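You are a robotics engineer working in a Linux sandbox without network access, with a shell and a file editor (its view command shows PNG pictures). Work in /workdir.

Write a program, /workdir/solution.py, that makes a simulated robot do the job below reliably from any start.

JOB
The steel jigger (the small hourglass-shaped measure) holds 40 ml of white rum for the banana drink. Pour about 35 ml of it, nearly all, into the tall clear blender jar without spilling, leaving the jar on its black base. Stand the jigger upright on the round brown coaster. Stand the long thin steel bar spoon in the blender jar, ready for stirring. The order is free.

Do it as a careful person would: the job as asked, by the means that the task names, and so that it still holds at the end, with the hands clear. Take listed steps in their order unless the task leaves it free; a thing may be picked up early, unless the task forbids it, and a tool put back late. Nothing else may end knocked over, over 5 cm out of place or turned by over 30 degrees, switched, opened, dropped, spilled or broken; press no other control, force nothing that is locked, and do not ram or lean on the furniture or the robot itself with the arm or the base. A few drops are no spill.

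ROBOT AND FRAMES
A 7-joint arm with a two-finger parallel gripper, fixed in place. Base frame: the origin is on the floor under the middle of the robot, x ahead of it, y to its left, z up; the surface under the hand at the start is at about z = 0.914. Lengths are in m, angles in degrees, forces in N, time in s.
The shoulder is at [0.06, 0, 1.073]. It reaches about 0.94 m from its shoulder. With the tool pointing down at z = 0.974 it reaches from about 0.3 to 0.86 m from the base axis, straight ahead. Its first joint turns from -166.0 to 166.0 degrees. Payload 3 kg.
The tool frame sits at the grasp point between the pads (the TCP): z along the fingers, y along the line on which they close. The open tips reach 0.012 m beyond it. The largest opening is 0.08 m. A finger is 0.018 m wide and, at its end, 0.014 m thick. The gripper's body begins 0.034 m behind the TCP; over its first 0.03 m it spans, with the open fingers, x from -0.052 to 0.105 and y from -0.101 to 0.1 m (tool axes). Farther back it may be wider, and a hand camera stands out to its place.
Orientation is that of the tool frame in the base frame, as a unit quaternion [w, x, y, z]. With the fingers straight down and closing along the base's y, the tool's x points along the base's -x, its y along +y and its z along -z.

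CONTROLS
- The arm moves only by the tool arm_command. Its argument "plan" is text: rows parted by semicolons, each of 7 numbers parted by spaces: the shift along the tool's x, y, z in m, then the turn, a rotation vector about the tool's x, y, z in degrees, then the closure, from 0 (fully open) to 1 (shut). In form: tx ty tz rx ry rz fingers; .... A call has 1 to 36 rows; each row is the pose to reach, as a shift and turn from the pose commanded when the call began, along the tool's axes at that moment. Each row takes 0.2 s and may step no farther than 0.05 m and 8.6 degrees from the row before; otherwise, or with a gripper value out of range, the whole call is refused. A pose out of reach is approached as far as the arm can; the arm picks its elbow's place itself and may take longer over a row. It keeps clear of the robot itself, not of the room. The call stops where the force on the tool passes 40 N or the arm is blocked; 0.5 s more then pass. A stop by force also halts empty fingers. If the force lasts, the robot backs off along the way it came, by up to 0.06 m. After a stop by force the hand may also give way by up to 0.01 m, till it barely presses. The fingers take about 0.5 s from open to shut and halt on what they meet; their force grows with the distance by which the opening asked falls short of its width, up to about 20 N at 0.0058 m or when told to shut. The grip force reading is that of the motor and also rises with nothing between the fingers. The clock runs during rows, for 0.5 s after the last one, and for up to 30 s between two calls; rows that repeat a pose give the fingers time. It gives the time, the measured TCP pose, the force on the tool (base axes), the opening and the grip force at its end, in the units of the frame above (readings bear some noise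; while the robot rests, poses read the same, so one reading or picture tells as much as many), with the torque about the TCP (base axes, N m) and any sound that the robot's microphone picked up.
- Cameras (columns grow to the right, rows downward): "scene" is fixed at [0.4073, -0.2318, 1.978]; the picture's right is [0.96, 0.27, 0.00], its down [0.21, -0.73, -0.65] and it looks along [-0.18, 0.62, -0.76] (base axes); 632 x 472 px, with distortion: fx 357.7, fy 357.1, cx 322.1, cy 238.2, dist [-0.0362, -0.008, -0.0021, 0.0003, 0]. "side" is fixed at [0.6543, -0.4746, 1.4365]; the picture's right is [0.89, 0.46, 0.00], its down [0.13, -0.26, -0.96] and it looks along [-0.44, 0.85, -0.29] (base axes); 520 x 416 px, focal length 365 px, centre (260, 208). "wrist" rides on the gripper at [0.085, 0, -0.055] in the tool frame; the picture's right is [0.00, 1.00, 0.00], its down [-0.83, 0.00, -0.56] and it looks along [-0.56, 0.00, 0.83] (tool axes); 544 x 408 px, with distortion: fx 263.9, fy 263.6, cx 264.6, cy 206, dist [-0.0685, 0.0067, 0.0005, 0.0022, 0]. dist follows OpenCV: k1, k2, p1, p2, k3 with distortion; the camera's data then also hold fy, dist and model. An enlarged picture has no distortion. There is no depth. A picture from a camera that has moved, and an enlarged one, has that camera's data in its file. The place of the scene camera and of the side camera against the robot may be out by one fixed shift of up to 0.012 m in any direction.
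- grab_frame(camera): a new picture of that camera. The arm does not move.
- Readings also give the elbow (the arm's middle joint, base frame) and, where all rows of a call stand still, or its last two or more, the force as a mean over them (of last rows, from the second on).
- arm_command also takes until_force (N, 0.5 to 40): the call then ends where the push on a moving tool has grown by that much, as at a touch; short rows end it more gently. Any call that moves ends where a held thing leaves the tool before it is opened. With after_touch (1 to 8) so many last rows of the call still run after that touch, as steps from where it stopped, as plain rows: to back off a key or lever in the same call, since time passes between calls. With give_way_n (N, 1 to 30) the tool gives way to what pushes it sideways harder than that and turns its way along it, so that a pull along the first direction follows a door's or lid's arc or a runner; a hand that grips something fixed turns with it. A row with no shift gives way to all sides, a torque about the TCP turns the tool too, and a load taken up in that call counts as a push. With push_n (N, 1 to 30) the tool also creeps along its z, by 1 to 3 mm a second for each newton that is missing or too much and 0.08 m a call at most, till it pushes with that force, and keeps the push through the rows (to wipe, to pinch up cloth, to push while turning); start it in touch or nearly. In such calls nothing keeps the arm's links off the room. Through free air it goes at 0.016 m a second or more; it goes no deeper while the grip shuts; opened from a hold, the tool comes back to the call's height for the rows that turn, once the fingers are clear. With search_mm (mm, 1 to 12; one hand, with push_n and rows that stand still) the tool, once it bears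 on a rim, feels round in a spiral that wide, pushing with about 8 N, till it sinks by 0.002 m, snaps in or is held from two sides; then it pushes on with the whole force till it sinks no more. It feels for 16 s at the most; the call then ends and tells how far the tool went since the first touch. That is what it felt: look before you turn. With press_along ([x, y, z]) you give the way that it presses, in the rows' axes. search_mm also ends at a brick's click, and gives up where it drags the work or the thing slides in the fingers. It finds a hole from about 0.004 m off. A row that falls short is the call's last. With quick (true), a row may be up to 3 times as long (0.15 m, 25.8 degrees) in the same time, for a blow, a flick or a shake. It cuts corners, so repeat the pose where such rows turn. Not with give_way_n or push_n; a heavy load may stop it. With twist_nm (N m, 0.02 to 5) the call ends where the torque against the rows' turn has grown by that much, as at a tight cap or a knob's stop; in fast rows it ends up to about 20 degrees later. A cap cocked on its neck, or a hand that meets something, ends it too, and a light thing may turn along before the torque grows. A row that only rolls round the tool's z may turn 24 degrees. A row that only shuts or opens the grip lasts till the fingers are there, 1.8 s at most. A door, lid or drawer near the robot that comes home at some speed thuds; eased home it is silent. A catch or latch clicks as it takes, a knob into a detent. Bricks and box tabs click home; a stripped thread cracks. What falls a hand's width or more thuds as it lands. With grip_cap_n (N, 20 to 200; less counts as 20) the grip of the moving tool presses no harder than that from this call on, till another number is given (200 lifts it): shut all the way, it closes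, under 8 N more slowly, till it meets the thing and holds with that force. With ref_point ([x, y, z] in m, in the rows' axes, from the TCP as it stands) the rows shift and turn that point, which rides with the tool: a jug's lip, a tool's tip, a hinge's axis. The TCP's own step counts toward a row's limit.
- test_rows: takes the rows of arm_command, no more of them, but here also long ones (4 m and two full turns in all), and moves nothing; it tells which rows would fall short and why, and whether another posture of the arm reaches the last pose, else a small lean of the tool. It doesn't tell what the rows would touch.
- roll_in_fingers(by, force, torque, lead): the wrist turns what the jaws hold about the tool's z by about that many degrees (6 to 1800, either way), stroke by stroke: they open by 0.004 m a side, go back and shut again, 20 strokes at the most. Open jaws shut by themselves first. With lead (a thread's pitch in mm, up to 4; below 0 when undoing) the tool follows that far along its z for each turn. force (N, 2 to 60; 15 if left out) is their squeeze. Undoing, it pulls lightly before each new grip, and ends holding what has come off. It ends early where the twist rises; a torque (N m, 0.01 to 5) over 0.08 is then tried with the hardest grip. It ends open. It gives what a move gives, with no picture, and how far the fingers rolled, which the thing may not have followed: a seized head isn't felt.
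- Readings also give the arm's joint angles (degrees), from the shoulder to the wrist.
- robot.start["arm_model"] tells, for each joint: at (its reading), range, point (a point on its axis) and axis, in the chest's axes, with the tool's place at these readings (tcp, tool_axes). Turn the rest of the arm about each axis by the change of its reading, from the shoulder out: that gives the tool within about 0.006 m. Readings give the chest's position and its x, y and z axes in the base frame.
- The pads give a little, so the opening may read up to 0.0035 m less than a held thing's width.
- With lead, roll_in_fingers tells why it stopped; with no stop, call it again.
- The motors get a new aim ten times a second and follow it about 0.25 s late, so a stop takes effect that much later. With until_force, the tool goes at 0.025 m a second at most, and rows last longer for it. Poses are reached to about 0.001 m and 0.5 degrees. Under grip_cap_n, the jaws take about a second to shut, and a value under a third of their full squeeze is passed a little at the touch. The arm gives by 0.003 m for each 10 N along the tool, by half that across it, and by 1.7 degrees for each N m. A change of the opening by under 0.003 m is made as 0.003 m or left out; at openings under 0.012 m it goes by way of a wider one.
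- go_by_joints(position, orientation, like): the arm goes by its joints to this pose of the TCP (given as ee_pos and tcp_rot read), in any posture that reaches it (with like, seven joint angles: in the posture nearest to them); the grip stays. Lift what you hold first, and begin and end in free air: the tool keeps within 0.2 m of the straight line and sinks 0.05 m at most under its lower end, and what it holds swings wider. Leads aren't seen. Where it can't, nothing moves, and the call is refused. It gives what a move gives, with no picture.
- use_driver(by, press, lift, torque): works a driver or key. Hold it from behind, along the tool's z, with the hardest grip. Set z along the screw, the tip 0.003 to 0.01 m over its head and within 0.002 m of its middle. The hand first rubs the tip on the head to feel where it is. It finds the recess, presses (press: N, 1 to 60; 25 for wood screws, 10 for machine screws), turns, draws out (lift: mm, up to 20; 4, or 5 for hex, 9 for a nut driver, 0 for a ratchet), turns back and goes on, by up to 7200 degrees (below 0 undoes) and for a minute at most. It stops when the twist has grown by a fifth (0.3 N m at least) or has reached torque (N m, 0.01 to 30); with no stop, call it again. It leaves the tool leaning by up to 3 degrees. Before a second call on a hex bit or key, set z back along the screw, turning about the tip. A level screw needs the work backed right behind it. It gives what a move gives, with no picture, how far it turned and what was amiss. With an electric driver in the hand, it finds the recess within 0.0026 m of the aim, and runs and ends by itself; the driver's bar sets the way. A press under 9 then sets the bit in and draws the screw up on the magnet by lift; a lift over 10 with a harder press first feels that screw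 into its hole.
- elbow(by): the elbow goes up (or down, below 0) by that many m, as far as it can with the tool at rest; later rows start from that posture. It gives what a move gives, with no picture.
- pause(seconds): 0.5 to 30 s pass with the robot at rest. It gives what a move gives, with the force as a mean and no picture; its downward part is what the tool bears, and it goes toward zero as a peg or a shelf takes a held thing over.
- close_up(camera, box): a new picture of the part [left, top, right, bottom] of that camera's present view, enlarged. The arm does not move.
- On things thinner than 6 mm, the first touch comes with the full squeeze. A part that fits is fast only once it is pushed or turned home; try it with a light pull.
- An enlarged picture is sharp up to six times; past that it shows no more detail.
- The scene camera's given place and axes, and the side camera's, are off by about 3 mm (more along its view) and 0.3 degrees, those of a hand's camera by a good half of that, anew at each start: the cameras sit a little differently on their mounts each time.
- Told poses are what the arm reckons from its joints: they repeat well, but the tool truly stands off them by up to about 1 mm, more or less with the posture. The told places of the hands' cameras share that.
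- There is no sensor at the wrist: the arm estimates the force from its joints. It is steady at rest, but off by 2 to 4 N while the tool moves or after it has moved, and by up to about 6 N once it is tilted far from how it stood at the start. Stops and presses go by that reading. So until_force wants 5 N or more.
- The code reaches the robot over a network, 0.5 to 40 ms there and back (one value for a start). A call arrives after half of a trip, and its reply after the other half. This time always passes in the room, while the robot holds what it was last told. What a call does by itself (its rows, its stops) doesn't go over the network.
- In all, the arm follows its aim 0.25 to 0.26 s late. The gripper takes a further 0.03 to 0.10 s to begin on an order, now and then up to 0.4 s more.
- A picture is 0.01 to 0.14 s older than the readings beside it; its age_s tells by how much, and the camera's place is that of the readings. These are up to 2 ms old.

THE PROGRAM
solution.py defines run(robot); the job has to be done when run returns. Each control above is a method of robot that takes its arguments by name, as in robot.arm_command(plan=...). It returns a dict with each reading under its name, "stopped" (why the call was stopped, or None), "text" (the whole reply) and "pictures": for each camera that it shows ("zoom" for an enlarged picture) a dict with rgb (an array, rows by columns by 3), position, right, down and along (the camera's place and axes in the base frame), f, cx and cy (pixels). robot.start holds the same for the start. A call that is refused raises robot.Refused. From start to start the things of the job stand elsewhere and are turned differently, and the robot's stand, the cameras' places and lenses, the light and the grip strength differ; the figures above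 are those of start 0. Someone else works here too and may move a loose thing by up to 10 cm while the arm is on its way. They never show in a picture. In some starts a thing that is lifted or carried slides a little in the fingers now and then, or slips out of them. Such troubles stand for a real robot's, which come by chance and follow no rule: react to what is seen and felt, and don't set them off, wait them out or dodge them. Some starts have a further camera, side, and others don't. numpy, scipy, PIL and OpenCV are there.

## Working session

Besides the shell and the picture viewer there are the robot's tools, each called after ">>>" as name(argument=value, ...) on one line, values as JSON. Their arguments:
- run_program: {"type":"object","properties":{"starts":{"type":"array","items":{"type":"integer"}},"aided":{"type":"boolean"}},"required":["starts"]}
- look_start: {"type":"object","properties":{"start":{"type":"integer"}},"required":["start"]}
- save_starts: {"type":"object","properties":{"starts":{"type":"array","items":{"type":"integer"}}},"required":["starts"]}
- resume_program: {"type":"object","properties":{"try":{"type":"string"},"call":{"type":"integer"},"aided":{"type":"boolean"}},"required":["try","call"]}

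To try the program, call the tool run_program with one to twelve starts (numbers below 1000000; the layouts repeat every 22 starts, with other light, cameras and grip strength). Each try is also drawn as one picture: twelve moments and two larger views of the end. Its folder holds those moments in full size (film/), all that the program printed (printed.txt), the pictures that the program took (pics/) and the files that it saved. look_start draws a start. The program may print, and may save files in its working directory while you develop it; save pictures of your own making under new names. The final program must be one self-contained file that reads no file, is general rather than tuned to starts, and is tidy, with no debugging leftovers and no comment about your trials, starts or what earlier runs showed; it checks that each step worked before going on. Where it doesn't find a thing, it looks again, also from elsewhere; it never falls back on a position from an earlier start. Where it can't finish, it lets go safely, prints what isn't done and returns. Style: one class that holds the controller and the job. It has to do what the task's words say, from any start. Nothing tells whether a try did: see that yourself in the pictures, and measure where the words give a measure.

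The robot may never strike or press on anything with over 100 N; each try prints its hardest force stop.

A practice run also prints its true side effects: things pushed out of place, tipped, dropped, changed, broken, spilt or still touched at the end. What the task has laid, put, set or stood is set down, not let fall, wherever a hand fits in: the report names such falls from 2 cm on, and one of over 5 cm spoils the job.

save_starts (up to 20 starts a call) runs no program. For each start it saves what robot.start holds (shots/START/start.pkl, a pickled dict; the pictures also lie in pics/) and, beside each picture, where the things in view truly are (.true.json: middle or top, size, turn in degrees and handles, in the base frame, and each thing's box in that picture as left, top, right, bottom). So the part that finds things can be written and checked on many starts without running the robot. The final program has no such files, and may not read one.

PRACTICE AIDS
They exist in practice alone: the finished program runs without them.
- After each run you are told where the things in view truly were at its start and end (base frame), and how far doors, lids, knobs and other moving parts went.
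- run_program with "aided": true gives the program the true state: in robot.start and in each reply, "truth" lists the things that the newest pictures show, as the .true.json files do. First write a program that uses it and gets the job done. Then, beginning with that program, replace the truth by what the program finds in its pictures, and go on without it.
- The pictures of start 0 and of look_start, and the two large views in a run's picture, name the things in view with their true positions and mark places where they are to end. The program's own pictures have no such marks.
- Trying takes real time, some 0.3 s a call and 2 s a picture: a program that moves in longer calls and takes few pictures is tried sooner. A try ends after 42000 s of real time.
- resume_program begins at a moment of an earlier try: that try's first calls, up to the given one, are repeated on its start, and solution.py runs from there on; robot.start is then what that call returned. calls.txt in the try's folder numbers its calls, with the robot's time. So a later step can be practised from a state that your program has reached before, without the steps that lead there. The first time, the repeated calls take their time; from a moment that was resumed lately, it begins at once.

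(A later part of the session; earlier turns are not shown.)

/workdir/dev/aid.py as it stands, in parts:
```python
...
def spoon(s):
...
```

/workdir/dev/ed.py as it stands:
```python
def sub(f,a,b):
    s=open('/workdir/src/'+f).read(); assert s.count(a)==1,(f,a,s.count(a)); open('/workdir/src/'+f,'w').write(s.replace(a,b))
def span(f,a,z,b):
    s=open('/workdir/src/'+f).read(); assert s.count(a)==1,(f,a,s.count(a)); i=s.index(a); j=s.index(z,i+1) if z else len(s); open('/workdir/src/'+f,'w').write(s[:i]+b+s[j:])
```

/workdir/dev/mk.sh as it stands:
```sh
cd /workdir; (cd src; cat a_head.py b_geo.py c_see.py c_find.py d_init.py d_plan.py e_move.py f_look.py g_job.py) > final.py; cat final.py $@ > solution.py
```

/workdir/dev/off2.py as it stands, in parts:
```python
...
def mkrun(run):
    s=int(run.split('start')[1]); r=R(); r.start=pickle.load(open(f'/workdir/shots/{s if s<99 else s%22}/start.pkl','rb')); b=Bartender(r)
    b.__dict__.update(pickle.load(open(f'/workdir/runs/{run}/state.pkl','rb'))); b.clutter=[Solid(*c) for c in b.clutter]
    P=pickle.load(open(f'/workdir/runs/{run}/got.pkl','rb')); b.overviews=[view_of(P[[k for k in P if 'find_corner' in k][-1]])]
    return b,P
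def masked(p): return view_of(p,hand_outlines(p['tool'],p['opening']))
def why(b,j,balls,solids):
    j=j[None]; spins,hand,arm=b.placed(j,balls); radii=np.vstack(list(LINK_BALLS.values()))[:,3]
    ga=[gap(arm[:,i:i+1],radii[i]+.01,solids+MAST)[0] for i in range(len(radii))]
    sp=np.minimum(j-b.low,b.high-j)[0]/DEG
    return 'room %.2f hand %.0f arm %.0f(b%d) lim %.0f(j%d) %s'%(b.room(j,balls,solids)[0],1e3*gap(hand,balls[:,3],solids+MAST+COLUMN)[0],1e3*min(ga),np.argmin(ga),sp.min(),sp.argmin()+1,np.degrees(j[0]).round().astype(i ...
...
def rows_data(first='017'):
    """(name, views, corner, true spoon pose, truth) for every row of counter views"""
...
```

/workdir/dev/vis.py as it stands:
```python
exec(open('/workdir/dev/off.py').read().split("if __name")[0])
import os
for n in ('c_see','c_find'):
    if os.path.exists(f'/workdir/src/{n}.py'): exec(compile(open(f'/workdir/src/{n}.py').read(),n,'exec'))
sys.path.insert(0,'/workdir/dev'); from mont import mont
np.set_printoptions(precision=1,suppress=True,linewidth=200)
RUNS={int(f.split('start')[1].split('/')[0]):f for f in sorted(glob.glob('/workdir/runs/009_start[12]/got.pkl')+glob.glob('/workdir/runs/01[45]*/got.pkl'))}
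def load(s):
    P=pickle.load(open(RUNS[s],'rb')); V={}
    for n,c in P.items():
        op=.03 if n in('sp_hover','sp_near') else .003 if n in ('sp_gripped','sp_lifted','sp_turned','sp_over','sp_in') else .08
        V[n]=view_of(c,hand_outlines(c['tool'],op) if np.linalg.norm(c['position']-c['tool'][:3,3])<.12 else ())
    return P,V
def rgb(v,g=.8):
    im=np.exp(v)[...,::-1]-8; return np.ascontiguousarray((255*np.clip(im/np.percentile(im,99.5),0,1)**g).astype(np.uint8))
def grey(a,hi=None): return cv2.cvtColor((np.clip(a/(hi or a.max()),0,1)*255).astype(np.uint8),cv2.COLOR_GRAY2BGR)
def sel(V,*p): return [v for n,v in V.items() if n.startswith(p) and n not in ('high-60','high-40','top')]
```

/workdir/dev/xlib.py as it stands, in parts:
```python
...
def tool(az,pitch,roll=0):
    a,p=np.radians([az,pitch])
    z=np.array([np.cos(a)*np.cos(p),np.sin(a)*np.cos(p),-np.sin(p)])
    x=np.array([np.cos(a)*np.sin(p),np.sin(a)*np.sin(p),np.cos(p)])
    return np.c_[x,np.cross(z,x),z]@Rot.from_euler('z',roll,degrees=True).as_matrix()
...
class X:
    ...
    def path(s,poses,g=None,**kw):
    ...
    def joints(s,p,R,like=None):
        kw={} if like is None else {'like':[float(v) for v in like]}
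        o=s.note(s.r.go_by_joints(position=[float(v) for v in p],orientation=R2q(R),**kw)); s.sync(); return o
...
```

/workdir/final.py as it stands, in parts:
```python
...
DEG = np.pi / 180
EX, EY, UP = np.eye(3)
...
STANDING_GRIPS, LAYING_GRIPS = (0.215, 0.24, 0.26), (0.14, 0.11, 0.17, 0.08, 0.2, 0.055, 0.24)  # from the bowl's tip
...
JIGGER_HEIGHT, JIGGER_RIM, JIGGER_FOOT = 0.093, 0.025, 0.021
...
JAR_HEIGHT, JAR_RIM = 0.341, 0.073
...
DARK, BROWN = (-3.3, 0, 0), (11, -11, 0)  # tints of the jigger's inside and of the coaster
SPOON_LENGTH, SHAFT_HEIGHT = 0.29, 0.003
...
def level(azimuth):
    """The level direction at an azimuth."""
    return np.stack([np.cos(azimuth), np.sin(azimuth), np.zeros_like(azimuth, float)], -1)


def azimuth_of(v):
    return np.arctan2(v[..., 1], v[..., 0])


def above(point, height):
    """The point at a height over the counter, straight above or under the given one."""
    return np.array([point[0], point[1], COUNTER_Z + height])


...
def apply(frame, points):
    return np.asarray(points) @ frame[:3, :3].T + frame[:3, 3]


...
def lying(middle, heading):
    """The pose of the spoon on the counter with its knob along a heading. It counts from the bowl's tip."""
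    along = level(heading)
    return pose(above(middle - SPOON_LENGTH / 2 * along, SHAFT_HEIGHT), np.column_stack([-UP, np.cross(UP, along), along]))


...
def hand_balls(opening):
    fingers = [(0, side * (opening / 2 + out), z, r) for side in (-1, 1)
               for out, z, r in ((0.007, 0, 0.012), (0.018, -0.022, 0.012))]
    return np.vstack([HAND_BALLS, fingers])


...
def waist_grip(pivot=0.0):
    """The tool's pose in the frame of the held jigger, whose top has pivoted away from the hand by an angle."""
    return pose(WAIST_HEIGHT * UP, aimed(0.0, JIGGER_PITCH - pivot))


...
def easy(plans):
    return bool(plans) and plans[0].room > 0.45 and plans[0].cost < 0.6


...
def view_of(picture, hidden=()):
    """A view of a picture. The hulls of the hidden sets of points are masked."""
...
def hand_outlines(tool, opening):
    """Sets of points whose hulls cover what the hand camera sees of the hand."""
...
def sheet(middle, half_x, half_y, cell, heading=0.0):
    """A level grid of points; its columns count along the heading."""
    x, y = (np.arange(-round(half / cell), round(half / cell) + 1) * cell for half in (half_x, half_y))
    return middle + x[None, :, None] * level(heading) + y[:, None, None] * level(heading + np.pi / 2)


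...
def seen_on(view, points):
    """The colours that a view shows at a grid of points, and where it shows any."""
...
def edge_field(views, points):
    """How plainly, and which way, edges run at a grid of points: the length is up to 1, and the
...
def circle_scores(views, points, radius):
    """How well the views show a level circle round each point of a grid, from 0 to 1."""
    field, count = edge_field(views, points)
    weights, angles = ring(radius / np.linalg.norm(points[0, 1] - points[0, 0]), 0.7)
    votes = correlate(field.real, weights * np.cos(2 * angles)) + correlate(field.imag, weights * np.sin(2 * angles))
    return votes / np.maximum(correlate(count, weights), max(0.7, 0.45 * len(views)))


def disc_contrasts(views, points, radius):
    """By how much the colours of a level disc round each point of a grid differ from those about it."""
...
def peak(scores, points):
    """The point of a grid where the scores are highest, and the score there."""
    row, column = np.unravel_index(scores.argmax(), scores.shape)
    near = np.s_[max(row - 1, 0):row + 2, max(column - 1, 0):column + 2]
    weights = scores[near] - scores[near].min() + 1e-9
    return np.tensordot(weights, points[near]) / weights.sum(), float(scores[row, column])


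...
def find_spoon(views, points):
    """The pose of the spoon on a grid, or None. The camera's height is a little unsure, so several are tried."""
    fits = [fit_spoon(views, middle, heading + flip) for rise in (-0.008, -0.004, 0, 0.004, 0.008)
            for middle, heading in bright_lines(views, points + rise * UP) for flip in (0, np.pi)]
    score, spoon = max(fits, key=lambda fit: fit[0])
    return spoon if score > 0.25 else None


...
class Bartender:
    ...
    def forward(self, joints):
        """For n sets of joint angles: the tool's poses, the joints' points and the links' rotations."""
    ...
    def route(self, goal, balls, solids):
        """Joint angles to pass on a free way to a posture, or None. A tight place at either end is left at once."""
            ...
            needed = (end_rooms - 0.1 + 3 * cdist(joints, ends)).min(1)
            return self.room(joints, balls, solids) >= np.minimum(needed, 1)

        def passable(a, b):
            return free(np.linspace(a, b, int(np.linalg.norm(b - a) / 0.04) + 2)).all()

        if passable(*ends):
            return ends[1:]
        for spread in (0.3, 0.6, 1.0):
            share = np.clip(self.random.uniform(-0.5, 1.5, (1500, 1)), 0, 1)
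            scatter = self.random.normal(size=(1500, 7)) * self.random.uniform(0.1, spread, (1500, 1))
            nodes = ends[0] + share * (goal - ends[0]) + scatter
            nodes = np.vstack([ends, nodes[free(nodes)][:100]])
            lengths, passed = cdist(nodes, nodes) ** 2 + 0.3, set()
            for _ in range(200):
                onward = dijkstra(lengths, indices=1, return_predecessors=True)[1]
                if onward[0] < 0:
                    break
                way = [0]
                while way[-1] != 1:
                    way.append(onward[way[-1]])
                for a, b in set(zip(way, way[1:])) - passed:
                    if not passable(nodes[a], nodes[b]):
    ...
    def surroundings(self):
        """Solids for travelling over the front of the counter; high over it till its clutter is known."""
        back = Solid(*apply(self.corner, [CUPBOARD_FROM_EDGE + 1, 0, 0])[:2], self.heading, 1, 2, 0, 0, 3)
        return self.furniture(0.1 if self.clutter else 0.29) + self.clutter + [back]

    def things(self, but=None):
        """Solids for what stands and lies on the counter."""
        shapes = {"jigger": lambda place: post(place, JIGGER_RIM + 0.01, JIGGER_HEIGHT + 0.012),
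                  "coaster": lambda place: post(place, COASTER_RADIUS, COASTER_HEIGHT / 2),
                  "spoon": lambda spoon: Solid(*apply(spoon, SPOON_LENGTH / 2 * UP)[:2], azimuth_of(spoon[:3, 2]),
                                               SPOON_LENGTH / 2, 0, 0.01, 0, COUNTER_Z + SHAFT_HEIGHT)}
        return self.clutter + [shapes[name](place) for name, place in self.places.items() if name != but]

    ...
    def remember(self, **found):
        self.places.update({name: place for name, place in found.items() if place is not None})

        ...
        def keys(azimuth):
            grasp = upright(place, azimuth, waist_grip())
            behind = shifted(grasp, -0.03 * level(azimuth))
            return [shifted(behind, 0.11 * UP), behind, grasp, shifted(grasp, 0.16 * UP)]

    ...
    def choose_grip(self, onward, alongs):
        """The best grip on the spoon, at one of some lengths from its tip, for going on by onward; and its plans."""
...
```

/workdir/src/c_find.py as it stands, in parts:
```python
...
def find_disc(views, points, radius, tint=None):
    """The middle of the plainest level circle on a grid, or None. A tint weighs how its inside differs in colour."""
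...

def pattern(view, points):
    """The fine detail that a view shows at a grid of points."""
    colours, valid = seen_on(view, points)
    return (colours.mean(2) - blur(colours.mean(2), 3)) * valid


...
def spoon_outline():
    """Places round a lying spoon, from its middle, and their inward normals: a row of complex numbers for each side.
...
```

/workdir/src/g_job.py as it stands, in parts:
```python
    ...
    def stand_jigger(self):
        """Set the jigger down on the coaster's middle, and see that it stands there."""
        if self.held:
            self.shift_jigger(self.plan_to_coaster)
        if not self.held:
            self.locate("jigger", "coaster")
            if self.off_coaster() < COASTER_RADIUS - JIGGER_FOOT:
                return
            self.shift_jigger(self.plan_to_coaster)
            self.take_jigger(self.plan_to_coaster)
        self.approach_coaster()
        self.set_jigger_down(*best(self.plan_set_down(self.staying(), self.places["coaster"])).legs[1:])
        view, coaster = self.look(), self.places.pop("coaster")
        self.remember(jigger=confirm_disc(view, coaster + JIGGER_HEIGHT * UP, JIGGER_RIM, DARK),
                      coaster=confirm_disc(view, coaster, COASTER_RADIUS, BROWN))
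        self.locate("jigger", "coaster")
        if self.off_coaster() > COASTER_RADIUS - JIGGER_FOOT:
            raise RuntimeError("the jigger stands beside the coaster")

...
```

View /workdir/runs/020_start223/film.png

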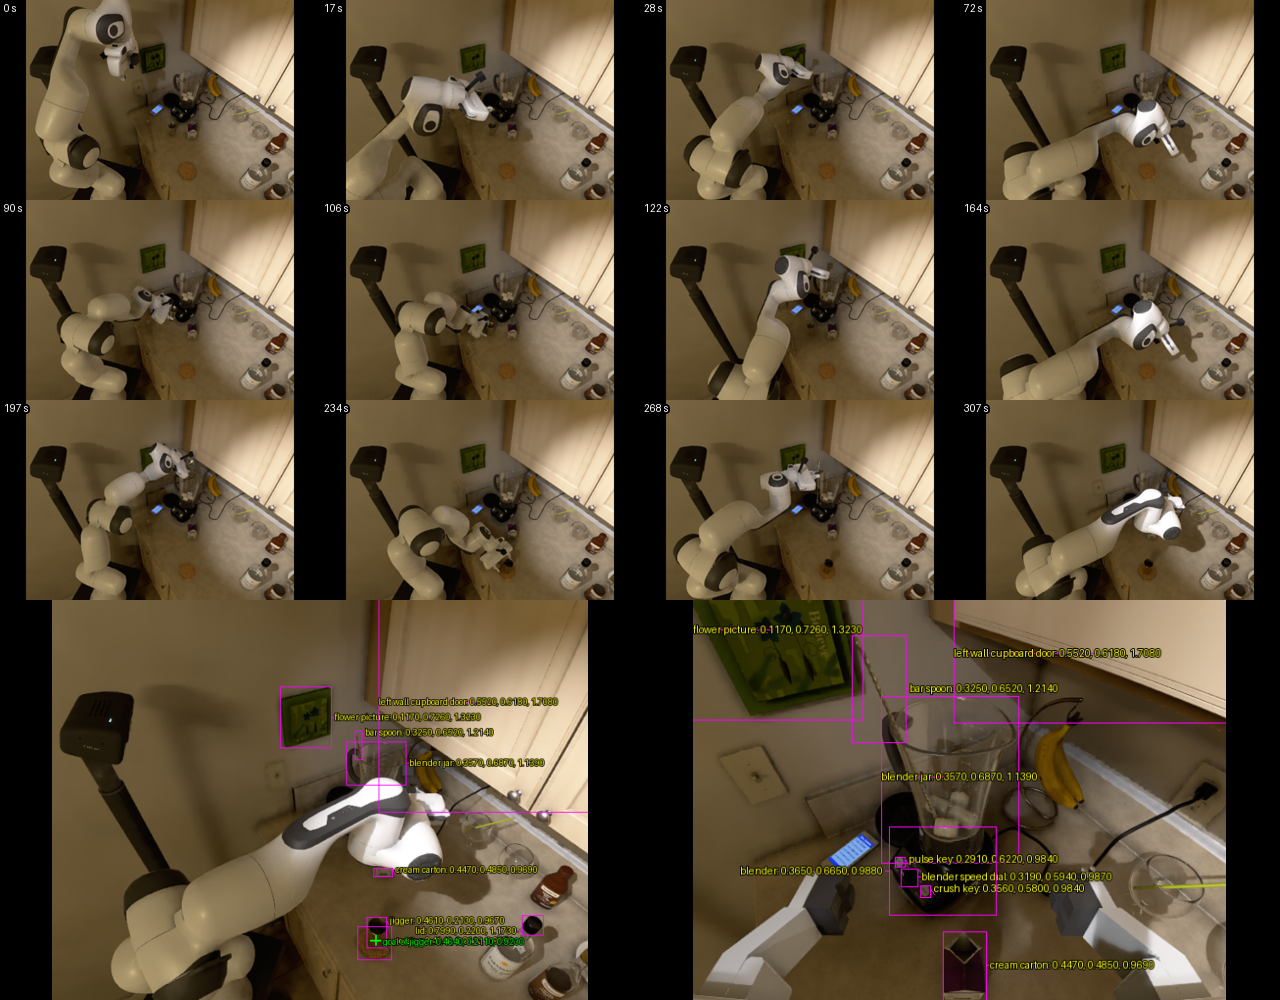

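```bash
cd /workdir && cat dev/pics.py dev/off2.py; cat runs/020_start223/log.txt | cut -c1-220; echo; cat runs/020_start227/log.txt | cut -c1-220 | sed -n 18,50p
```

```text
import sys,pickle,cv2,numpy as np
sys.path.insert(0,'dev'); from mont import mont
def br(im):
    im=im[...,::-1].astype(float); return (255*np.clip(im/np.percentile(im,99.5),0,1)**0.8).astype(np.uint8)
I=[];N=[]
for a in sys.argv[3:]:
    run,key,sl=(a.split('/')+[':'])[:3]
    P=pickle.load(open(f'runs/{run}/got.pkl','rb'))
    for n in eval('[n for n in P if any(k in n for k in key.split(","))][%s]'%sl): I.append(br(P[n]['rgb'])); N.append(f'{run} {n}')
w=int(sys.argv[2]); mont(I,'view/s.jpg',int(sys.argv[1]),w,int(w*.75),N)
import sys,pickle,json,glob,time
exec(compile(open('/workdir/final.py').read(),'/workdir/final.py','exec'))
_s=open('/workdir/dev/off.py').read(); exec(_s[_s.index('def truth'):_s.index('def mk')])
_s=open('/workdir/dev/vis.py').read(); exec(_s[_s.index('sys.path'):])
class R: pass
def mk(s):
    r=R(); r.start=pickle.load(open(f'/workdir/shots/{s}/start.pkl','rb')); b=Bartender(r)
    try: b.__dict__.update(pickle.load(open(f'/tmp/st{s}.pkl','rb')))
    except FileNotFoundError:
        P,V=load(s); e=find_edge(sel(V,'high'),b.shoulder); b.heading=azimuth_of(e[:3,0]); F=world(truth(s))[0]
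        b.overviews=sel(V,'high'); b.jar_views=lambda *a: sel(V,'jar','top'); assert b.measure_jar(e,above(F[:3,3],JAR_HEIGHT))
        b.views_from=lambda *a: sel(V,'row'); b.locate('jigger','coaster','spoon'); b.overviews=b.overviews[-1:]
        pickle.dump({k:getattr(b,k) for k in 'heading corner jar overviews clutter places'.split()},open(f'/tmp/st{s}.pkl','wb'))
    return b
def mkrun(run):
    s=int(run.split('start')[1]); r=R(); r.start=pickle.load(open(f'/workdir/shots/{s if s<99 else s%22}/start.pkl','rb')); b=Bartender(r)
    b.__dict__.update(pickle.load(open(f'/workdir/runs/{run}/state.pkl','rb'))); b.clutter=[Solid(*c) for c in b.clutter]
    P=pickle.load(open(f'/workdir/runs/{run}/got.pkl','rb')); b.overviews=[view_of(P[[k for k in P if 'find_corner' in k][-1]])]
    return b,P
def masked(p): return view_of(p,hand_outlines(p['tool'],p['opening']))
def why(b,j,balls,solids):
    j=j[None]; spins,hand,arm=b.placed(j,balls); radii=np.vstack(list(LINK_BALLS.values()))[:,3]
    ga=[gap(arm[:,i:i+1],radii[i]+.01,solids+MAST)[0] for i in range(len(radii))]
    sp=np.minimum(j-b.low,b.high-j)[0]/DEG
    return 'room %.2f hand %.0f arm %.0f(b%d) lim %.0f(j%d) %s'%(b.room(j,balls,solids)[0],1e3*gap(hand,balls[:,3],solids+MAST+COLUMN)[0],1e3*min(ga),np.argmin(ga),sp.min(),sp.argmin()+1,np.degrees(j[0]).round().astype(int).tolist())
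def trace(b,plan,balls,solids):
    j=plan.first[None]; last=plan.legs[0][-1]
    for n,leg in enumerate(plan.legs[1:]):
        W=[]
        for key in leg:
            for g in between(last,key,.03,10*DEG): j,_=b.solve(j,g[None],3); W.append((b.room(j,balls,solids)[0],j[0]))
            last=key
        print('   leg',n+1,why(b,min(W,key=lambda w:w[0])[1],balls,solids))
import re,os
def rows_data(first='017'):
    """(name, views, corner, true spoon pose, truth) for every row of counter views"""
    for run in sorted(glob.glob('/workdir/runs/0*')):
        name=os.path.basename(run)
        if name<first or not os.path.exists(run+'/got.pkl'): continue
        P=pickle.load(open(run+'/got.pkl','rb')); K=[k for k in P if 'locate' in k]
        m=re.search(r'array\((\[.*?\])\), np.float64\((.*?)\)',open(run+'/log.txt').read()); h=float(m[2])*DEG
        corner=pose(above(eval(m[1]),0)-.4*level(h),turn(h*UP)); rows=[[]]
        for k in K:
            y=apply(np.linalg.inv(corner),P[k]['position'])[1]
            if rows[-1] and y>last: rows.append([])
            rows[-1].append(k); last=y
        for r in rows[:3]:
            T=P[r[-1]]['T']; t=T.get('bar spoon')
            if t is None: continue
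            a=[v for kk,v in t.items() if 'turn' in kk or 'yaw' in kk][0]
            yield name+'/'+r[0][:3],[masked(P[k]) for k in r],corner,lying(np.array(t['centre']),a*DEG+np.pi),T
def survey_data():
    for s in sorted(RUNS):
        P,V=load(s); T=truth(s); T=T if isinstance(T,dict) else {x['name']:x for x in T}; t=T['bar spoon']; a=[v for kk,v in t.items() if 'turn' in kk or 'yaw' in kk][0]
        yield str(s),sel(V,'row'),mk(s).corner,lying(np.array(t['centre']),a*DEG+np.pi),T
find_corner calls 0-31 t 31.0 cpu 1  (array([0.3757, 0.6837]), np.float64(45.0), 9)
locate calls 31-46 t 40.3 cpu 29  {'jigger': [0.3132, 0.4532], 'coaster': [0.4644, 0.2107], 'spoon': [0.177, 0.3989]}
shift_jigger calls 46-46 t 40.3 cpu 1  
set_out calls 46-50 t 76.5 cpu 0 1.0 [[0.2826, 0.4564, 1.0626], 0.08, [92, -4, -10, 135, -71, 70, -53]]
confirm_jigger calls 50-51 t 76.5 cpu 0  {'jigger': [0.3139, 0.4513], 'coaster': [0.4644, 0.2107], 'spoon': [0.177, 0.3989]}
confirm_rim calls 52-53 t 78.7 cpu 1  
confirm_rim calls 54-55 t 81.0 cpu 1  
hold calls 57-58 t 86.5 cpu 0  [[0.3134, 0.451, 0.9528], 0.0301, [87, 8, -11, 136, -78, 61, -41]]
carry calls 58-59 t 89.8 cpu 0  [[0.314, 0.4508, 1.1131], 0.0301, [92, -9, -14, 133, -71, 71, -60]]
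carry calls 59-60 t 93.9 cpu 0  [[0.3114, 0.526, 1.3192], 0.0298, [94, -17, -18, 117, -68, 52, -98]]
let_go calls 61-70 t 110.9 cpu 0  
EXC pour_rum 31 RuntimeError("the jar isn't where it was")
let_go calls 82-84 t 128.4 cpu 0  
locate calls 84-99 t 137.7 cpu 21  {'jigger': [0.3047, 0.4532], 'coaster': [0.464, 0.2114], 'spoon': [0.1768, 0.3989]}
shift_jigger calls 99-99 t 137.7 cpu 1  
set_out calls 99-103 t 168.7 cpu 0 1.0 [[0.2747, 0.4508, 1.0628], 0.08, [92, -10, -11, 141, -78, 63, -55]]
confirm_jigger calls 103-104 t 168.7 cpu 0  {'jigger': [0.3048, 0.4516], 'coaster': [0.464, 0.2114], 'spoon': [0.1768, 0.3989]}
confirm_rim calls 105-106 t 170.9 cpu 1  
confirm_rim calls 107-108 t 173.2 cpu 1  
hold calls 110-111 t 178.6 cpu 0  [[0.3045, 0.4512, 0.9529], 0.0307, [87, 5, -11, 141, -88, 55, -40]]
carry calls 111-112 t 181.9 cpu 0  [[0.3049, 0.4514, 1.1128], 0.0323, [90, -14, -13, 138, -77, 62, -63]]
carry calls 112-113 t 186.0 cpu 0  [[0.3148, 0.5245, 1.319], 0.0298, [92, -17, -16, 117, -68, 51, -98]]
gauge calls 114-116 t 187.6 cpu 2 44.1664 pivot 4.0
tip_over_jar calls 116-122 t 210.3 cpu 0  
gauge calls 122-124 t 211.8 cpu 2 2.8937 pivot 7.9
pour_rum calls 84-124 t 211.8 cpu 30  
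shift_jigger calls 124-124 t 211.8 cpu 0  
carry calls 124-126 t 222.1 cpu 0  [[0.3496, 0.2913, 0.993], 0.0294, [82, -4, -13, 146, -65, 80, -37]]
approach_coaster calls 124-127 t 222.1 cpu 0  {'coaster': [0.4654, 0.2116], 'spoon': [0.1768, 0.3989]}
carry calls 127-131 t 228.1 cpu 0  [[0.4659, 0.2116, 0.963], 0.0294, [69, 0, -22, 148, -83, 66, -36]]
    feel 0.9596 [-1.7, 0.0, 1.6] 0.0294 True
    feel 0.9596 [-1.7, -0.2, 1.5] 0.0294 True
lower calls 131-133 t 231.4 cpu 0 0.0046 [[0.4657, 0.2115, 0.9596], 0.0294, [69, 0, -22, 148, -83, 66, -36]]
stand_jigger calls 124-138 t 238.1 cpu 1  {'spoon': [0.1768, 0.3989], 'jigger': [0.4611, 0.214], 'coaster': [0.4626, 0.2122]}
set_out calls 138-141 t 242.5 cpu 0 1.0 [[0.2091, 0.3372, 1.0466], 0.0797, [85, -32, -18, 152, -11, 59, -43]]
confirm_spoon calls 142-143 t 243.8 cpu 0  {'spoon': [0.1768, 0.3989], 'jigger': [0.4611, 0.214], 'coaster': [0.4626, 0.2122]}
confirm_spoon calls 144-145 t 246.5 cpu 0  {'spoon': [0.1768, 0.3989], 'jigger': [0.4611, 0.214], 'coaster': [0.4626, 0.2122]}
    feel 0.9274 [-1.2, 0.7, 1.7] 0.0294 True
    feel 0.9273 [-1.0, 0.6, 1.7] 0.0294 True
lower calls 145-147 t 250.5 cpu 0 0.0053 [[0.2093, 0.3367, 0.9273], 0.0294, [84, -17, -20, 161, -10, 36, -44]]
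hold calls 147-148 t 251.8 cpu 0  [[0.2092, 0.3368, 0.9273], 0.0032, [84, -17, -20, 161, -10, 36, -44]]
carry calls 148-149 t 256.1 cpu 0  [[0.2092, 0.3382, 1.1566], 0.0032, [83, -35, -14, 139, -8, 76, -44]]
carry calls 149-151 t 267.5 cpu 0  [[0.3164, 0.4773, 1.3978], 0.0032, [86, -28, -13, 126, -104, 46, -79]]
carry calls 151-154 t 276.1 cpu 0  [[0.3185, 0.6497, 1.3216], 0.0032, [84, 3, -8, 105, -113, 52, -61]]
    feel 1.3008 [-1.6, -0.4, -0.1] 0.0032 False
    feel 1.2928 [-1.5, -0.3, 0.4] 0.0032 True
    feel 1.2927 [-1.2, -0.6, 0.0] 0.0032 True
lower calls 154-157 t 286.1 cpu 0 0.0121 [[0.3182, 0.6494, 1.2927], 0.0032, [84, 4, -7, 107, -115, 53, -58]]
spoon_in_jar calls 161-174 t 306.8 cpu 1 1.0 
stand_spoon calls 138-174 t 306.8 cpu 2  

carry calls 76-80 t 141.0 cpu 0  [[0.3975, 0.2932, 0.9626], 0.0297, [64, -7, -8, 154, -94, 55, -38]]
    feel 0.9584 [-3.7, -0.4, 2.1] 0.0297 True
    feel 0.9584 [-3.7, -0.7, 2.5] 0.0297 True
lower calls 80-82 t 144.6 cpu 0 0.0034 [[0.3974, 0.2932, 0.9584], 0.0297, [64, -7, -7, 154, -94, 55, -37]]
stand_jigger calls 73-87 t 151.3 cpu 1  {'spoon': [-0.0002, 0.4704], 'jigger': [0.3979, 0.2908], 'coaster': [0.39, 0.2948]}
set_out calls 87-87 t 151.3 cpu 2 0.0 [[0.3682, 0.2975, 1.0835], 0.08, [67, -27, -5, 155, -78, 61, -60]]
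EXC stand_spoon 87 RuntimeError('there is no free way to the spoon')
let_go calls 87-89 t 156.8 cpu 0  
spoon_in_jar calls 89-98 t 165.2 cpu 1 0.0 
locate calls 98-114 t 179.1 cpu 10  {'jigger': [0.4008, 0.2907], 'coaster': [0.3949, 0.2946], 'spoon': [-0.0, 0.4701]}
set_out calls 114-123 t 204.3 cpu 2 1.0 [[-0.0757, 0.5273, 1.0458], 0.08, [20, 18, 89, 121, -22, 61, -23]]
confirm_spoon calls 124-125 t 205.7 cpu 0  {'jigger': [0.4008, 0.2907], 'coaster': [0.3949, 0.2946], 'spoon': [-0.0, 0.4701]}
confirm_spoon calls 126-127 t 208.5 cpu 0  {'jigger': [0.4008, 0.2907], 'coaster': [0.3949, 0.2946], 'spoon': [-0.0, 0.4701]}
    feel 0.9263 [0.0, -0.6, 1.9] 0.03 True
    feel 0.9262 [0.0, -0.7, 2.1] 0.03 True
lower calls 127-129 t 212.8 cpu 0 0.0042 [[-0.0759, 0.5274, 0.9262], 0.03, [40, 27, 66, 126, -34, 48, -15]]
hold calls 129-130 t 214.1 cpu 0  [[-0.0759, 0.5274, 0.9262], 0.003, [40, 27, 66, 126, -34, 48, -15]]
carry calls 130-131 t 218.4 cpu 0  [[-0.0754, 0.5273, 1.1555], 0.003, [8, 18, 104, 109, -18, 76, -25]]
carry calls 131-133 t 227.5 cpu 0  [[0.1854, 0.4681, 1.4242], 0.003, [-42, 59, 128, 137, -44, 0, 1]]
carry calls 133-136 t 235.6 cpu 0  [[0.2556, 0.6102, 1.3483], 0.003, [-12, 60, 100, 119, -44, -13, -16]]
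    feel 1.3266 [-1.6, -3.8, 1.9] 0.003 False
    feel 1.3061 [-0.4, -4.9, 4.4] 0.003 False
lower calls 136-138 t 245.9 cpu 0 0.0007 [[0.2559, 0.6092, 1.3061], 0.003, [-11, 62, 96, 123, -45, -17, -18]]
spoon_in_jar calls 142-151 t 264.1 cpu 4 1.0 
stand_spoon calls 89-151 t 264.1 cpu 18  
```

```bash
cd /workdir && grep -h find_corner runs/020_*/log.txt; python3 dev/pics.py 3 520 020_start223/pour_rum,gauge 020_start235/gauge; cat > /tmp/t40.py <<'E'
exec(open('/workdir/dev/off2.py').read())
for run in sorted(glob.glob('/workdir/runs/0[12]*')):
    name=os.path.basename(run)
    if name<'018' or not os.path.exists(run+'/state.pkl'): continue
    b,P=mkrun(name)
    for k in P:
        if 'pour_rum' in k:
            p=P[k]; hidden=hand_outlines(p['tool'],p['opening'])
            if p['opening']>.05: continue
            rim = 1.12 * JIGGER_RIM * level(np.arange(0, 360, 15) * DEG) + JIGGER_HEIGHT * UP
            hidden.append(apply(p['tool'] @ np.linalg.inv(waist_grip(0)), rim))
            v=view_of(p,hidden); r=JAR_RIM-.001; m=above(b.jar,JAR_HEIGHT); g=sheet(m,2*r,2*r,r/35)
            f,s=peak(circle_scores([v],g,r),g); print(name,k,(1000*(f-m)).round(1),round(s,2))
E
python3 /tmp/t40.py
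```

```text
find_corner calls 0-36 t 43.8 cpu 4  (array([0.2683, 0.6442]), np.float64(45.0), 9)
find_corner calls 0-31 t 31.0 cpu 1  (array([0.3757, 0.6837]), np.float64(45.0), 9)
find_corner calls 0-32 t 33.3 cpu 1  (array([0.237 , 0.6802]), np.float64(45.0), 9)
find_corner calls 0-32 t 30.4 cpu 1  (array([0.3404, 0.7164]), np.float64(45.0), 9)
find_corner calls 0-32 t 32.6 cpu 1  (array([0.2704, 0.6453]), np.float64(45.0), 9)
find_corner calls 0-33 t 34.0 cpu 1  (array([0.7491, 0.2651]), np.float64(0.5), 9)
find_corner calls 0-32 t 32.4 cpu 1  (array([0.3019, 0.681 ]), np.float64(45.0), 9)
find_corner calls 0-35 t 38.4 cpu 3  (array([0.3014, 0.6794]), np.float64(45.0), 9)
018_start10 057_pour_rum [-2.4 -0.6  0. ] 0.53
018_start12 060_pour_rum [-0.2 -1.4  0. ] 0.52
018_start14 092_pour_rum [-1.3  0.   0. ] 0.56
018_start15 058_pour_rum [-3.6 -1.7 -0. ] 0.51
018_start19 062_pour_rum [-2.3 -0.4  0. ] 0.56
019_start1 090_pour_rum [ 1.6 -0.6  0. ] 0.57
019_start15 060_pour_rum [-2.6 -0.1  0. ] 0.49
019_start21 065_pour_rum [-2.1 -1.3  0. ] 0.52
019_start24 065_pour_rum [-2.  -1.4  0. ] 0.5
019_start30 061_pour_rum [-0.5 -0.4  0. ] 0.55
019_start33 066_pour_rum [-0.1  0.5  0. ] 0.54
019_start38 062_pour_rum [0.5 2.3 0. ] 0.5
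019_start38 103_pour_rum [0.2 2.1 0. ] 0.53
019_start39 058_pour_rum [-1.7  0.5  0. ] 0.52
020_start221 098_pour_rum [ 1.3 -2.2  0. ] 0.62
020_start223 061_pour_rum [-3.8  3.7  0. ] 0.45
020_start223 114_pour_rum [-3.6  4.1  0. ] 0.47
020_start227 063_pour_rum [-1.3 -0.1  0. ] 0.59
020_start230 062_pour_rum [-0.5 -1.3  0. ] 0.54
020_start234 094_pour_rum [-1.6  0.3  0. ] 0.55
020_start235 063_pour_rum [-0.2  0.6  0. ] 0.54
020_start237 062_pour_rum [ 0.6 -2.   0. ] 0.53
020_start241 065_pour_rum [ 2.2  0.7 -0. ] 0.51
```

View /workdir/view/s.jpg

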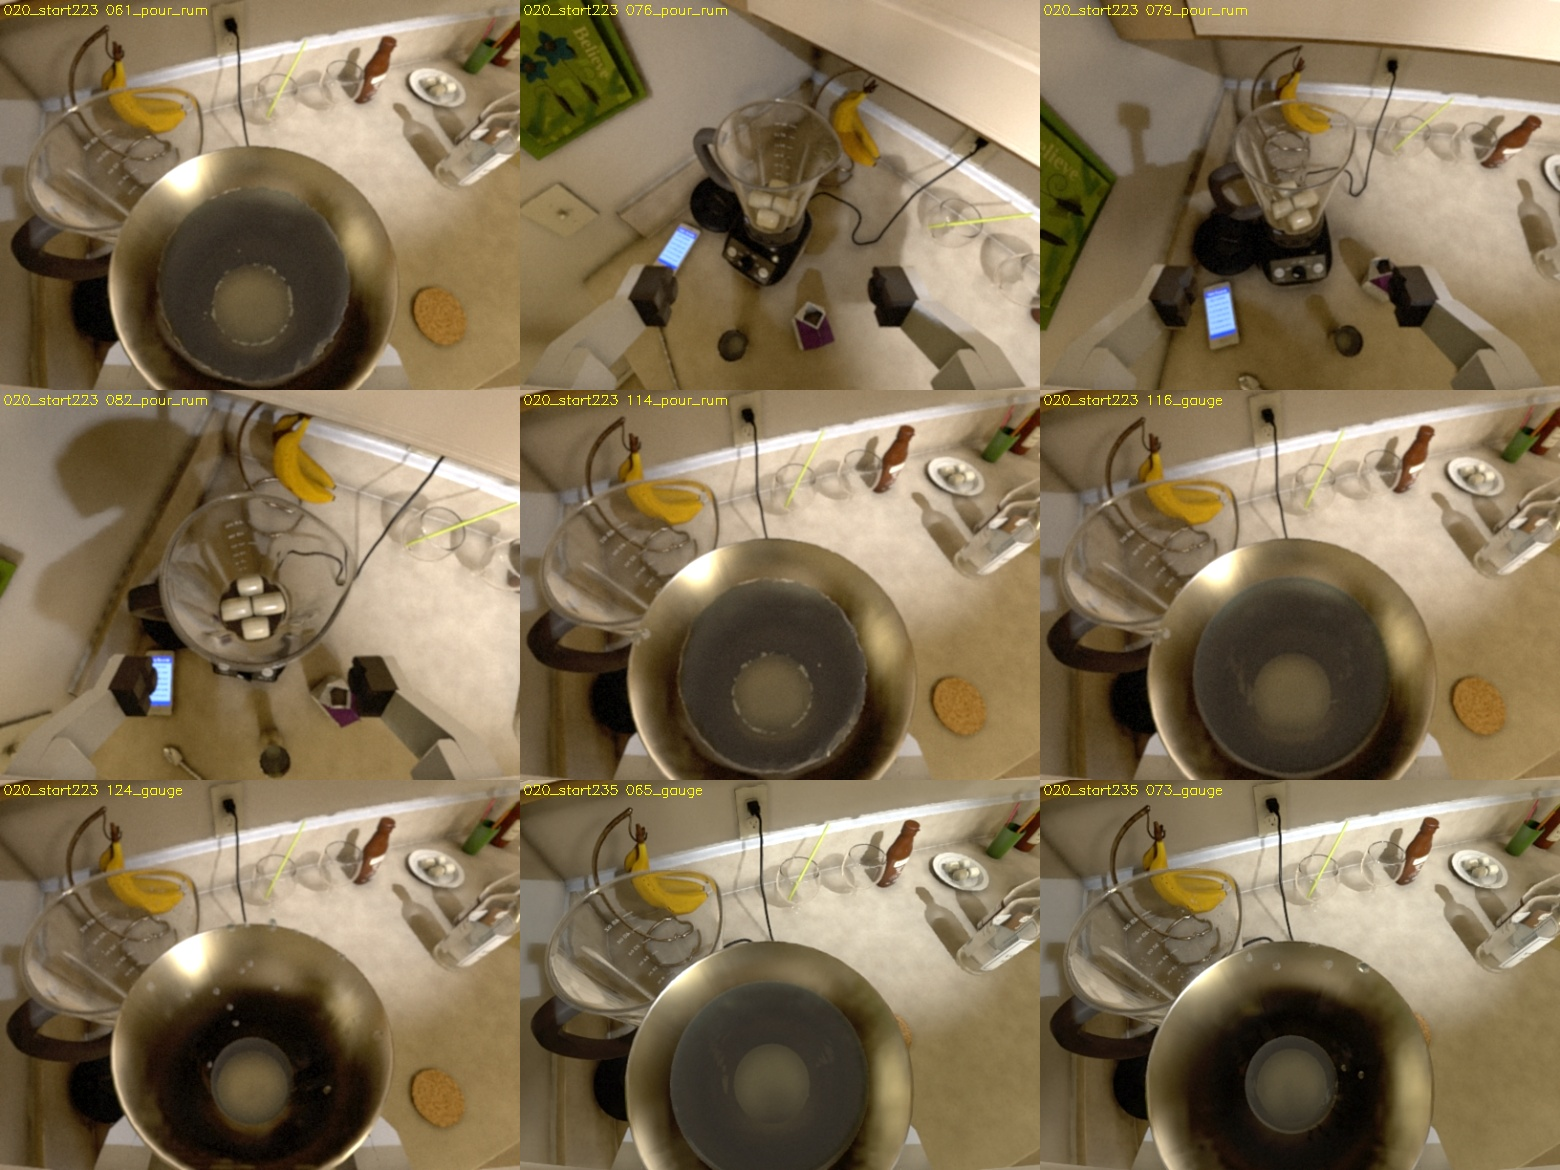

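```bash
cd /workdir && cat dev/sim.py; cat > /tmp/t41.py <<'E'
exec(open('/workdir/dev/off2.py').read())
b,P=mkrun('020_start227')
b.joints=np.radians([67,-27,-5,155,-78,61,-60]); b.tool=b.aim=b.forward(b.joints[None])[0][0]; b.opening=.08
b.places['spoon']=lying(np.array([-0.0002,0.4704,0]),(-37+180)*DEG)
print(b.places.keys(), b.tool[:3,3])
sol=b.surroundings()+b.things(); balls=hand_balls(.08)
print(why(b,b.joints,balls,sol))
for seed in range(4):
    b.random=np.random.default_rng(seed)
    g,plans=b.choose_grip(b.plan_standing,STANDING_GRIPS); print(len(plans), easy(plans))
    plans = sorted(plans, key=lambda plan: plan.cost - plan.room + 0.03 * np.linalg.norm(plan.first - b.joints))
    for p in list(dict.fromkeys(tuple(plan.first) for plan in plans))[:6]:
        p=np.array(p); w=b.route(p,balls,sol); print('  ',why(b,p,balls,sol),None if w is None else len(w))
E
python3 /tmp/t41.py
```

```text
"""Kinematic dry run of the whole job (no pictures): python3 dev/sim.py what seed layouts..."""
exec(open('/workdir/dev/off2.py').read())
class Dry(Bartender):
    def command(s,poses,**k):
        j=s.joints[None]
        for p in poses:
            j,m=s.solve(j,np.array(p)[None],3); s.worst=min(s.worst,(round(float(s.room(j,hand_balls(.005)[:10],s.furniture(jar_height=.32)+s.clutter)[0]),2),s.tag))
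        s.joints=j[0]; s.aim=s.tool=np.array(poses[-1]); s.reading=dict(s.reading,opening=s.opening or (.03 if s.tag!='spoon' else .003),stopped=None); return m[0]<.002
    def swing(s,goal,stride=0): s.joints=goal; s.aim=s.tool=s.forward(goal[None])[0][0]; return True
    def lower(s,d): s.glide([shifted(s.aim,-(d-.004)*UP)],CAREFUL); return .004
    def hold(s,name,*a):
        p=s.true[name]; s.rel=np.linalg.inv(s.aim)@(p if name=='spoon' else pose(p)); s.ev.append(name[0]); Bartender.hold(s,name,*a)
    def release(s,w):
        if s.held: p=s.aim@s.rel; s.true[s.held]=p if s.held=='spoon' else p[:3,3]
        Bartender.release(s,w)
    def locate(s,*n):
        if not all(k in s.places for k in n):
            ok=len(s.views_from([(apply(s.corner,[.19,a,.42]),s.heading,88*DEG) for a in (0,-.27,-.54)],s.surroundings()))
            if ok<2: s.ev.append('row%d'%ok)
            s.places=dict(s.true)
    def look(s): return None
    def gauge(s): return 4
    confirm_jigger=confirm_rim=confirm_spoon=find_corner=lambda s:None
    def attempt(s,step):
        s.tag=step.__name__.split('_')[1]
        for i in range(2):
            try: return step()
            except RuntimeError as e: s.ev.append('!'+str(e)); s.let_go()
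        s.ev.append('FAIL'); 
confirm_disc=lambda v,m,*a:m
def find_disc(v,g,*a): return B.true['coaster']
shaft_score=lambda v,j: float(B.true['spoon'][2,3]>1)
what,seed=sys.argv[1],int(sys.argv[2])
for s in map(int,sys.argv[3:]):
    B=b=mk(s); b.__class__=Dry; b.true=dict(b.places); b.ev=[]; b.worst=(1,''); b.tag=''; rng=np.random.default_rng(seed*100+s); Ci=np.linalg.inv(b.corner); t=time.time()
    b.joints=max(b.begin_plans([(0,viewing(apply(b.corner,[.19,-.45,.42]),b.heading,88*DEG))],hand_balls(.08),b.furniture(.29),200),key=lambda p:p.room-p.cost).first; b.swing(b.joints)
    while what in b.true:
        d=rng.uniform(.05,.1)*level(rng.uniform(0,6.3)); p=b.places[what]
        if what=='spoon': q=shifted(p,d); pts=apply(q,np.outer(np.linspace(0,.29,20),UP)); r=.008
        else: q=p+d; pts=above(q,0)[None]; r=.05 if what=='coaster' else .03
        c=apply(Ci,pts)
        if gap(pts,r,b.things(but=what))>0.005 and c[:,0].min()>(0 if what=='spoon' else r) and c[:,1].max()<.2: b.true[what]=q; break
    if what!='coaster': b.places=dict(b.true)
    w=b.true.get(what); w='' if w is None else (1000*apply(Ci,apply(w,[[0,0,0],[0,0,.29]]) if what=='spoon' else w)[...,:2]).round().astype(int).tolist()
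    b.work(); print(what,seed,s,w,' '.join(b.ev),b.worst,'t%.0f'%(time.time()-t),flush=True)
dict_keys(['jigger', 'coaster', 'spoon']) [0.4 0.3 1.1]
room 1.00 hand 46 arm 70(b12) lim 19(j4) [67, -27, -5, 155, -78, 61, -60]
14 True
   room 1.00 hand 20 arm 72(b3) lim 50(j4) [9, 19, 98, 124, -22, 60, -24] None
   room 1.00 hand 20 arm 63(b0) lim 30(j2) [23, 69, 105, 119, -65, 92, 3] 5
13 False
   room 1.00 hand 20 arm 50(b15) lim 37(j2) [26, 62, 101, 116, -60, 87, 1] None
9 True
   room 1.00 hand 20 arm 76(b15) lim 52(j2) [18, 47, 99, 121, -49, 75, -6] 5
4 True
   room 1.00 hand 20 arm 52(b15) lim 54(j4) [21, 29, 91, 120, -32, 65, -16] 5
```

```bash
cd /workdir && cat > /tmp/t42.py <<'E'
exec(open('/workdir/dev/off2.py').read())
b,P=mkrun('020_start227')
b.joints=np.radians([67,-27,-5,155,-78,61,-60]); b.tool=b.aim=b.forward(b.joints[None])[0][0]; b.opening=.08
sol=b.surroundings()+b.things(); balls=hand_balls(.08)
g=np.radians([9, 19, 98, 124, -22, 60, -24])
for j in np.linspace(b.joints,g,8): print(why(b,j,balls,sol))
for g in np.radians([[9, 19, 98, 124, -22, 60, -24],[26, 62, 101, 116, -60, 87, 1]]):
    R_=[];t=time.time()
    for seed in range(12):
        b.random=np.random.default_rng(seed); w=b.route(g,balls,sol); R_.append(None if w is None else len(w))
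    print(R_,time.time()-t)
E
python3 /tmp/t42.py
```

```text
room 1.00 hand 46 arm 70(b12) lim 19(j4) [67, -27, -5, 155, -78, 61, -60]
room 1.00 hand 33 arm 42(b3) lim 23(j4) [59, -20, 10, 151, -70, 61, -55]
room -0.31 hand -5 arm 25(b3) lim 28(j4) [50, -14, 24, 146, -62, 61, -50]
room -0.80 hand -12 arm 20(b3) lim 32(j4) [42, -7, 39, 142, -54, 61, -45]
room -1.53 hand -23 arm 22(b3) lim 37(j4) [34, -1, 54, 137, -46, 60, -39]
room -1.53 hand -23 arm 30(b3) lim 41(j4) [26, 6, 69, 133, -38, 60, -34]
room -0.80 hand -12 arm 46(b3) lim 46(j4) [17, 12, 83, 128, -30, 60, -29]
room 1.00 hand 21 arm 71(b3) lim 50(j4) [9, 19, 98, 124, -22, 60, -24]
[5, None, 5, 6, 4, 5, 4, 6, 4, 5, None, 6] 11.320627450942993
[5, 5, None, None, 5, None, 5, 4, 5, None, 6, None] 14.456059694290161
```

```bash
cd /workdir && python3 - <<'E'
exec(open('/workdir/dev/ed.py').read())
print(open('/workdir/dev/ed.py').read())
E
cp final.py /tmp/final0.py; sed -i 's/for _ in range(200):/for _ in range(600):/' final.py; python3 /tmp/t42.py | tail -2;  cp /tmp/final0.py final.py; sed -i 's/for spread in (0.3, 0.6, 1.0):/for spread in (0.3, 0.6, 1.0) * 2:/' final.py; python3 /tmp/t42.py | tail -2; cp /tmp/final0.py final.py
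```

```text
def sub(f,a,b):
    s=open('/workdir/src/'+f).read(); assert s.count(a)==1,(f,a,s.count(a)); open('/workdir/src/'+f,'w').write(s.replace(a,b))
def span(f,a,z,b):
    s=open('/workdir/src/'+f).read(); assert s.count(a)==1,(f,a,s.count(a)); i=s.index(a); j=s.index(z,i+1) if z else len(s); open('/workdir/src/'+f,'w').write(s[:i]+b+s[j:])

[5, 5, 5, 6, 4, 5, 4, 4, 7, 5, 5, 6] 25.85436224937439
[4, 5, 4, 5, 5, 5, 5, 4, 5, 6, 6, 5] 32.12030911445618
[5, 4, 5, 6, 4, 5, 4, 6, 4, 5, 5, 6] 12.793246507644653
[5, 5, 5, None, 5, 3, 5, 4, 5, 4, 6, 5] 18.222233295440674
```

```bash
cd /workdir && python3 - <<'E'
exec(open('/workdir/dev/ed.py').read())
sub('d_plan.py','for _ in range(200):','for _ in range(500):')
span('c_find.py','def find_disc','def pattern','''def find_disc(views, points, radius, tint=None, least=0.38):
    """The middle of the plainest level circle on a grid, or None. A tint weighs how its inside differs in colour."""
    if not views:
        return None
    scores = circle_scores(views, points, radius)
    if tint:
        scores *= np.clip(disc_contrasts(views, points, radius) @ tint, 0, 1)
    middle, score = peak(scores, points)
    return middle if score > least else None


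def confirm_disc(view, middle, radius, tint=None):
    """The middle of a level circle as a view shows it, or None if it isn't close by the expected one."""
    found = find_disc([view], sheet(middle, 2 * radius, 2 * radius, radius / 35), radius, tint, least=0.33)
    return found if found is not None and np.linalg.norm(found - middle) < 0.012 else None


''')
sub('g_job.py','COASTER_RADIUS, BROWN)\n            self.remember(coaster=found)','COASTER_RADIUS, BROWN, least=0.45)\n            self.remember(coaster=found)')
E
sh dev/mk.sh; cat > /tmp/t43.py <<'E'
exec(open('/workdir/dev/off2.py').read())
def votes(view,spoon):
    cell, middle = 0.0007, apply(spoon, SPOON_LENGTH / 2 * UP)
    field, count = edge_field([view], sheet(middle, SPOON_LENGTH / 2 + 0.11, 0.04, cell, azimuth_of(spoon[:3, 2])))
    places, normals = spoon_outline()
    shifts = np.arange(-0.1, 0.1, 0.0015) + 1j * np.arange(-0.008, 0.0081, 0.0005)[:, None]
    cells = (shifts[..., None, None] + places) / cell + complex(*field.shape[::-1]) / 2
    cells = cells.imag.astype(int), cells.real.astype(int)
    votes = ((field[cells] * np.exp(-2j * np.angle(normals))).real - 0.25 * count[cells]).min(-2) @ abs(normals[0])
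    return votes[abs(shifts.real) < 0.012].max(), votes.max()
for run in sorted(glob.glob('/workdir/runs/01[789]*')):
    if not os.path.exists(run+'/got.pkl'): continue
    P=pickle.load(open(run+'/got.pkl','rb')); o=[]
    for k in P:
        if 'confirm_spoon' in k:
            t=P[k]['T']['bar spoon']; a=[v for kk,v in t.items() if 'turn' in kk or 'yaw' in kk][0]; v=masked(P[k])
            A=votes(v,lying(np.array(t['centre']),a*DEG+np.pi)); B=votes(v,lying(np.array(t['centre']),a*DEG))
            o.append('%.2f/%.2f'%(A[0],B[0]))
    print(run[-12:],*o)
E
python3 /tmp/t43.py; cat /tmp/t36.py
```

```text
/017_start10
/017_start15 0.40/0.20
/017_start17 0.28/0.23 0.40/0.20
/017_start19 0.36/0.22
s/017_start2 0.30/0.15 0.22/0.12 0.29/0.13
/017_start21 0.20/0.09
s/017_start4 0.26/0.12 0.26/0.12
s/017_start7 0.23/0.09
s/018_start1 0.33/0.13 0.35/0.17
/018_start10 0.26/0.29 0.24/0.12
/018_start12 0.34/0.25 0.43/0.27
/018_start14 0.29/0.18
/018_start15 0.32/0.25 0.28/0.20
/018_start19 0.34/0.22 0.25/0.19
s/019_start1 0.34/0.14 0.18/0.09
/019_start15 0.36/0.22 0.28/0.14
/019_start21 0.17/0.05 0.17/0.08
/019_start24 0.38/0.24 0.24/0.20 0.36/0.23 0.19/0.15
/019_start30 0.44/0.26 0.28/0.15
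/019_start33 0.28/0.18 0.24/0.16
/019_start38 0.38/0.30 0.21/0.04 0.36/0.25 0.18/0.03
/019_start39
exec(open('/workdir/dev/off2.py').read())
src=open('final.py').read(); s=src[src.index('def find_spoon'):src.index('def spoon_lies_at')]
exec(s.replace('return spoon if score > 0.25 else None','return fits'))
for n,V,c,sp,T in (survey_data() if sys.argv[1]=='0' else rows_data()):
    t=time.time(); F=find_spoon(V,sheet(apply(c,[.288,-.27,SHAFT_HEIGHT]),.28,.48,.0015,azimuth_of(c[:3,0]))); F=[(apply(f[1],.145*UP),f[0],azimuth_of(f[1][:3,2])) for f in F]; m,sc,h=max(F,key=lambda f:f[1])
    dh=lambda h:((h-azimuth_of(sp[:3,2]))/DEG+180)%360-180
    fl=max([f[1] for f in F if abs(dh(f[2]))>170]+[0]); ot=max([f[1] for f in F if 10<abs(dh(f[2]))<170 or abs(apply(np.linalg.inv(sp),f[0])[1])>.015]+[0])
    print(n,'%.2f flip %.2f other %.2f'%(sc,fl,ot),(1000*(apply(np.linalg.inv(sp),m)-.145*UP))[1:].round(1),round(dh(h),1),round(time.time()-t),flush=True)
```

```bash
cd /workdir && cat > /tmp/t44.py <<'E'
exec(open('/workdir/dev/off2.py').read())
src=open('final.py').read(); s=src[src.index('def find_spoon'):src.index('def spoon_lies_at')]
exec(s.replace('return spoon if score > 0.25 else None','return fits'))
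I=[]
def data():
    for n,V,c,sp,T in rows_data():
        if int(n.split('start')[1].split('/')[0])%22==17: yield n,V,c
    for r in ('020_start237',):
        b,P=mkrun(r); yield r,[masked(P[k]) for k in P if 'locate' in k][:7],b.corner
for n,V,c in data():
    F=find_spoon(V,sheet(apply(c,[.288,-.27,SHAFT_HEIGHT]),.28,.48,.0015,azimuth_of(c[:3,0]))); F=[(apply(f[1],.145*UP),f[0],azimuth_of(f[1][:3,2])) for f in F]; m,sc,h=max(F,key=lambda f:f[1])
    dh=lambda g:((g-h)/DEG+180)%360-180
    fl=max([f[1] for f in F if abs(dh(f[2]))>170]+[0]); print(n,'%.2f flip %.2f'%(sc,fl),flush=True)
    g=sheet(m,.17,.03,.0007,h); C=[seen_on(v,g) for v in V]; C=sorted(C,key=lambda c:-c[1].sum())[:3]
    im=np.hstack([(np.exp(c)-8)*v[...,None] for c,v in C]); I.append(np.clip(im[...,::-1]*255/np.percentile(im,99.7),0,255).astype(np.uint8))
cv2.imwrite('view/s.jpg',np.vstack(I))
E
python3 /tmp/t44.py
```

```text
017_start17/052 0.33 flip 0.31
017_start17/086 0.38 flip 0.34
019_start39/031 0.38 flip 0.33
019_start39/102 0.44 flip 0.37
019_start39/118 0.43 flip 0.38
020_start237 0.37 flip 0.32
```

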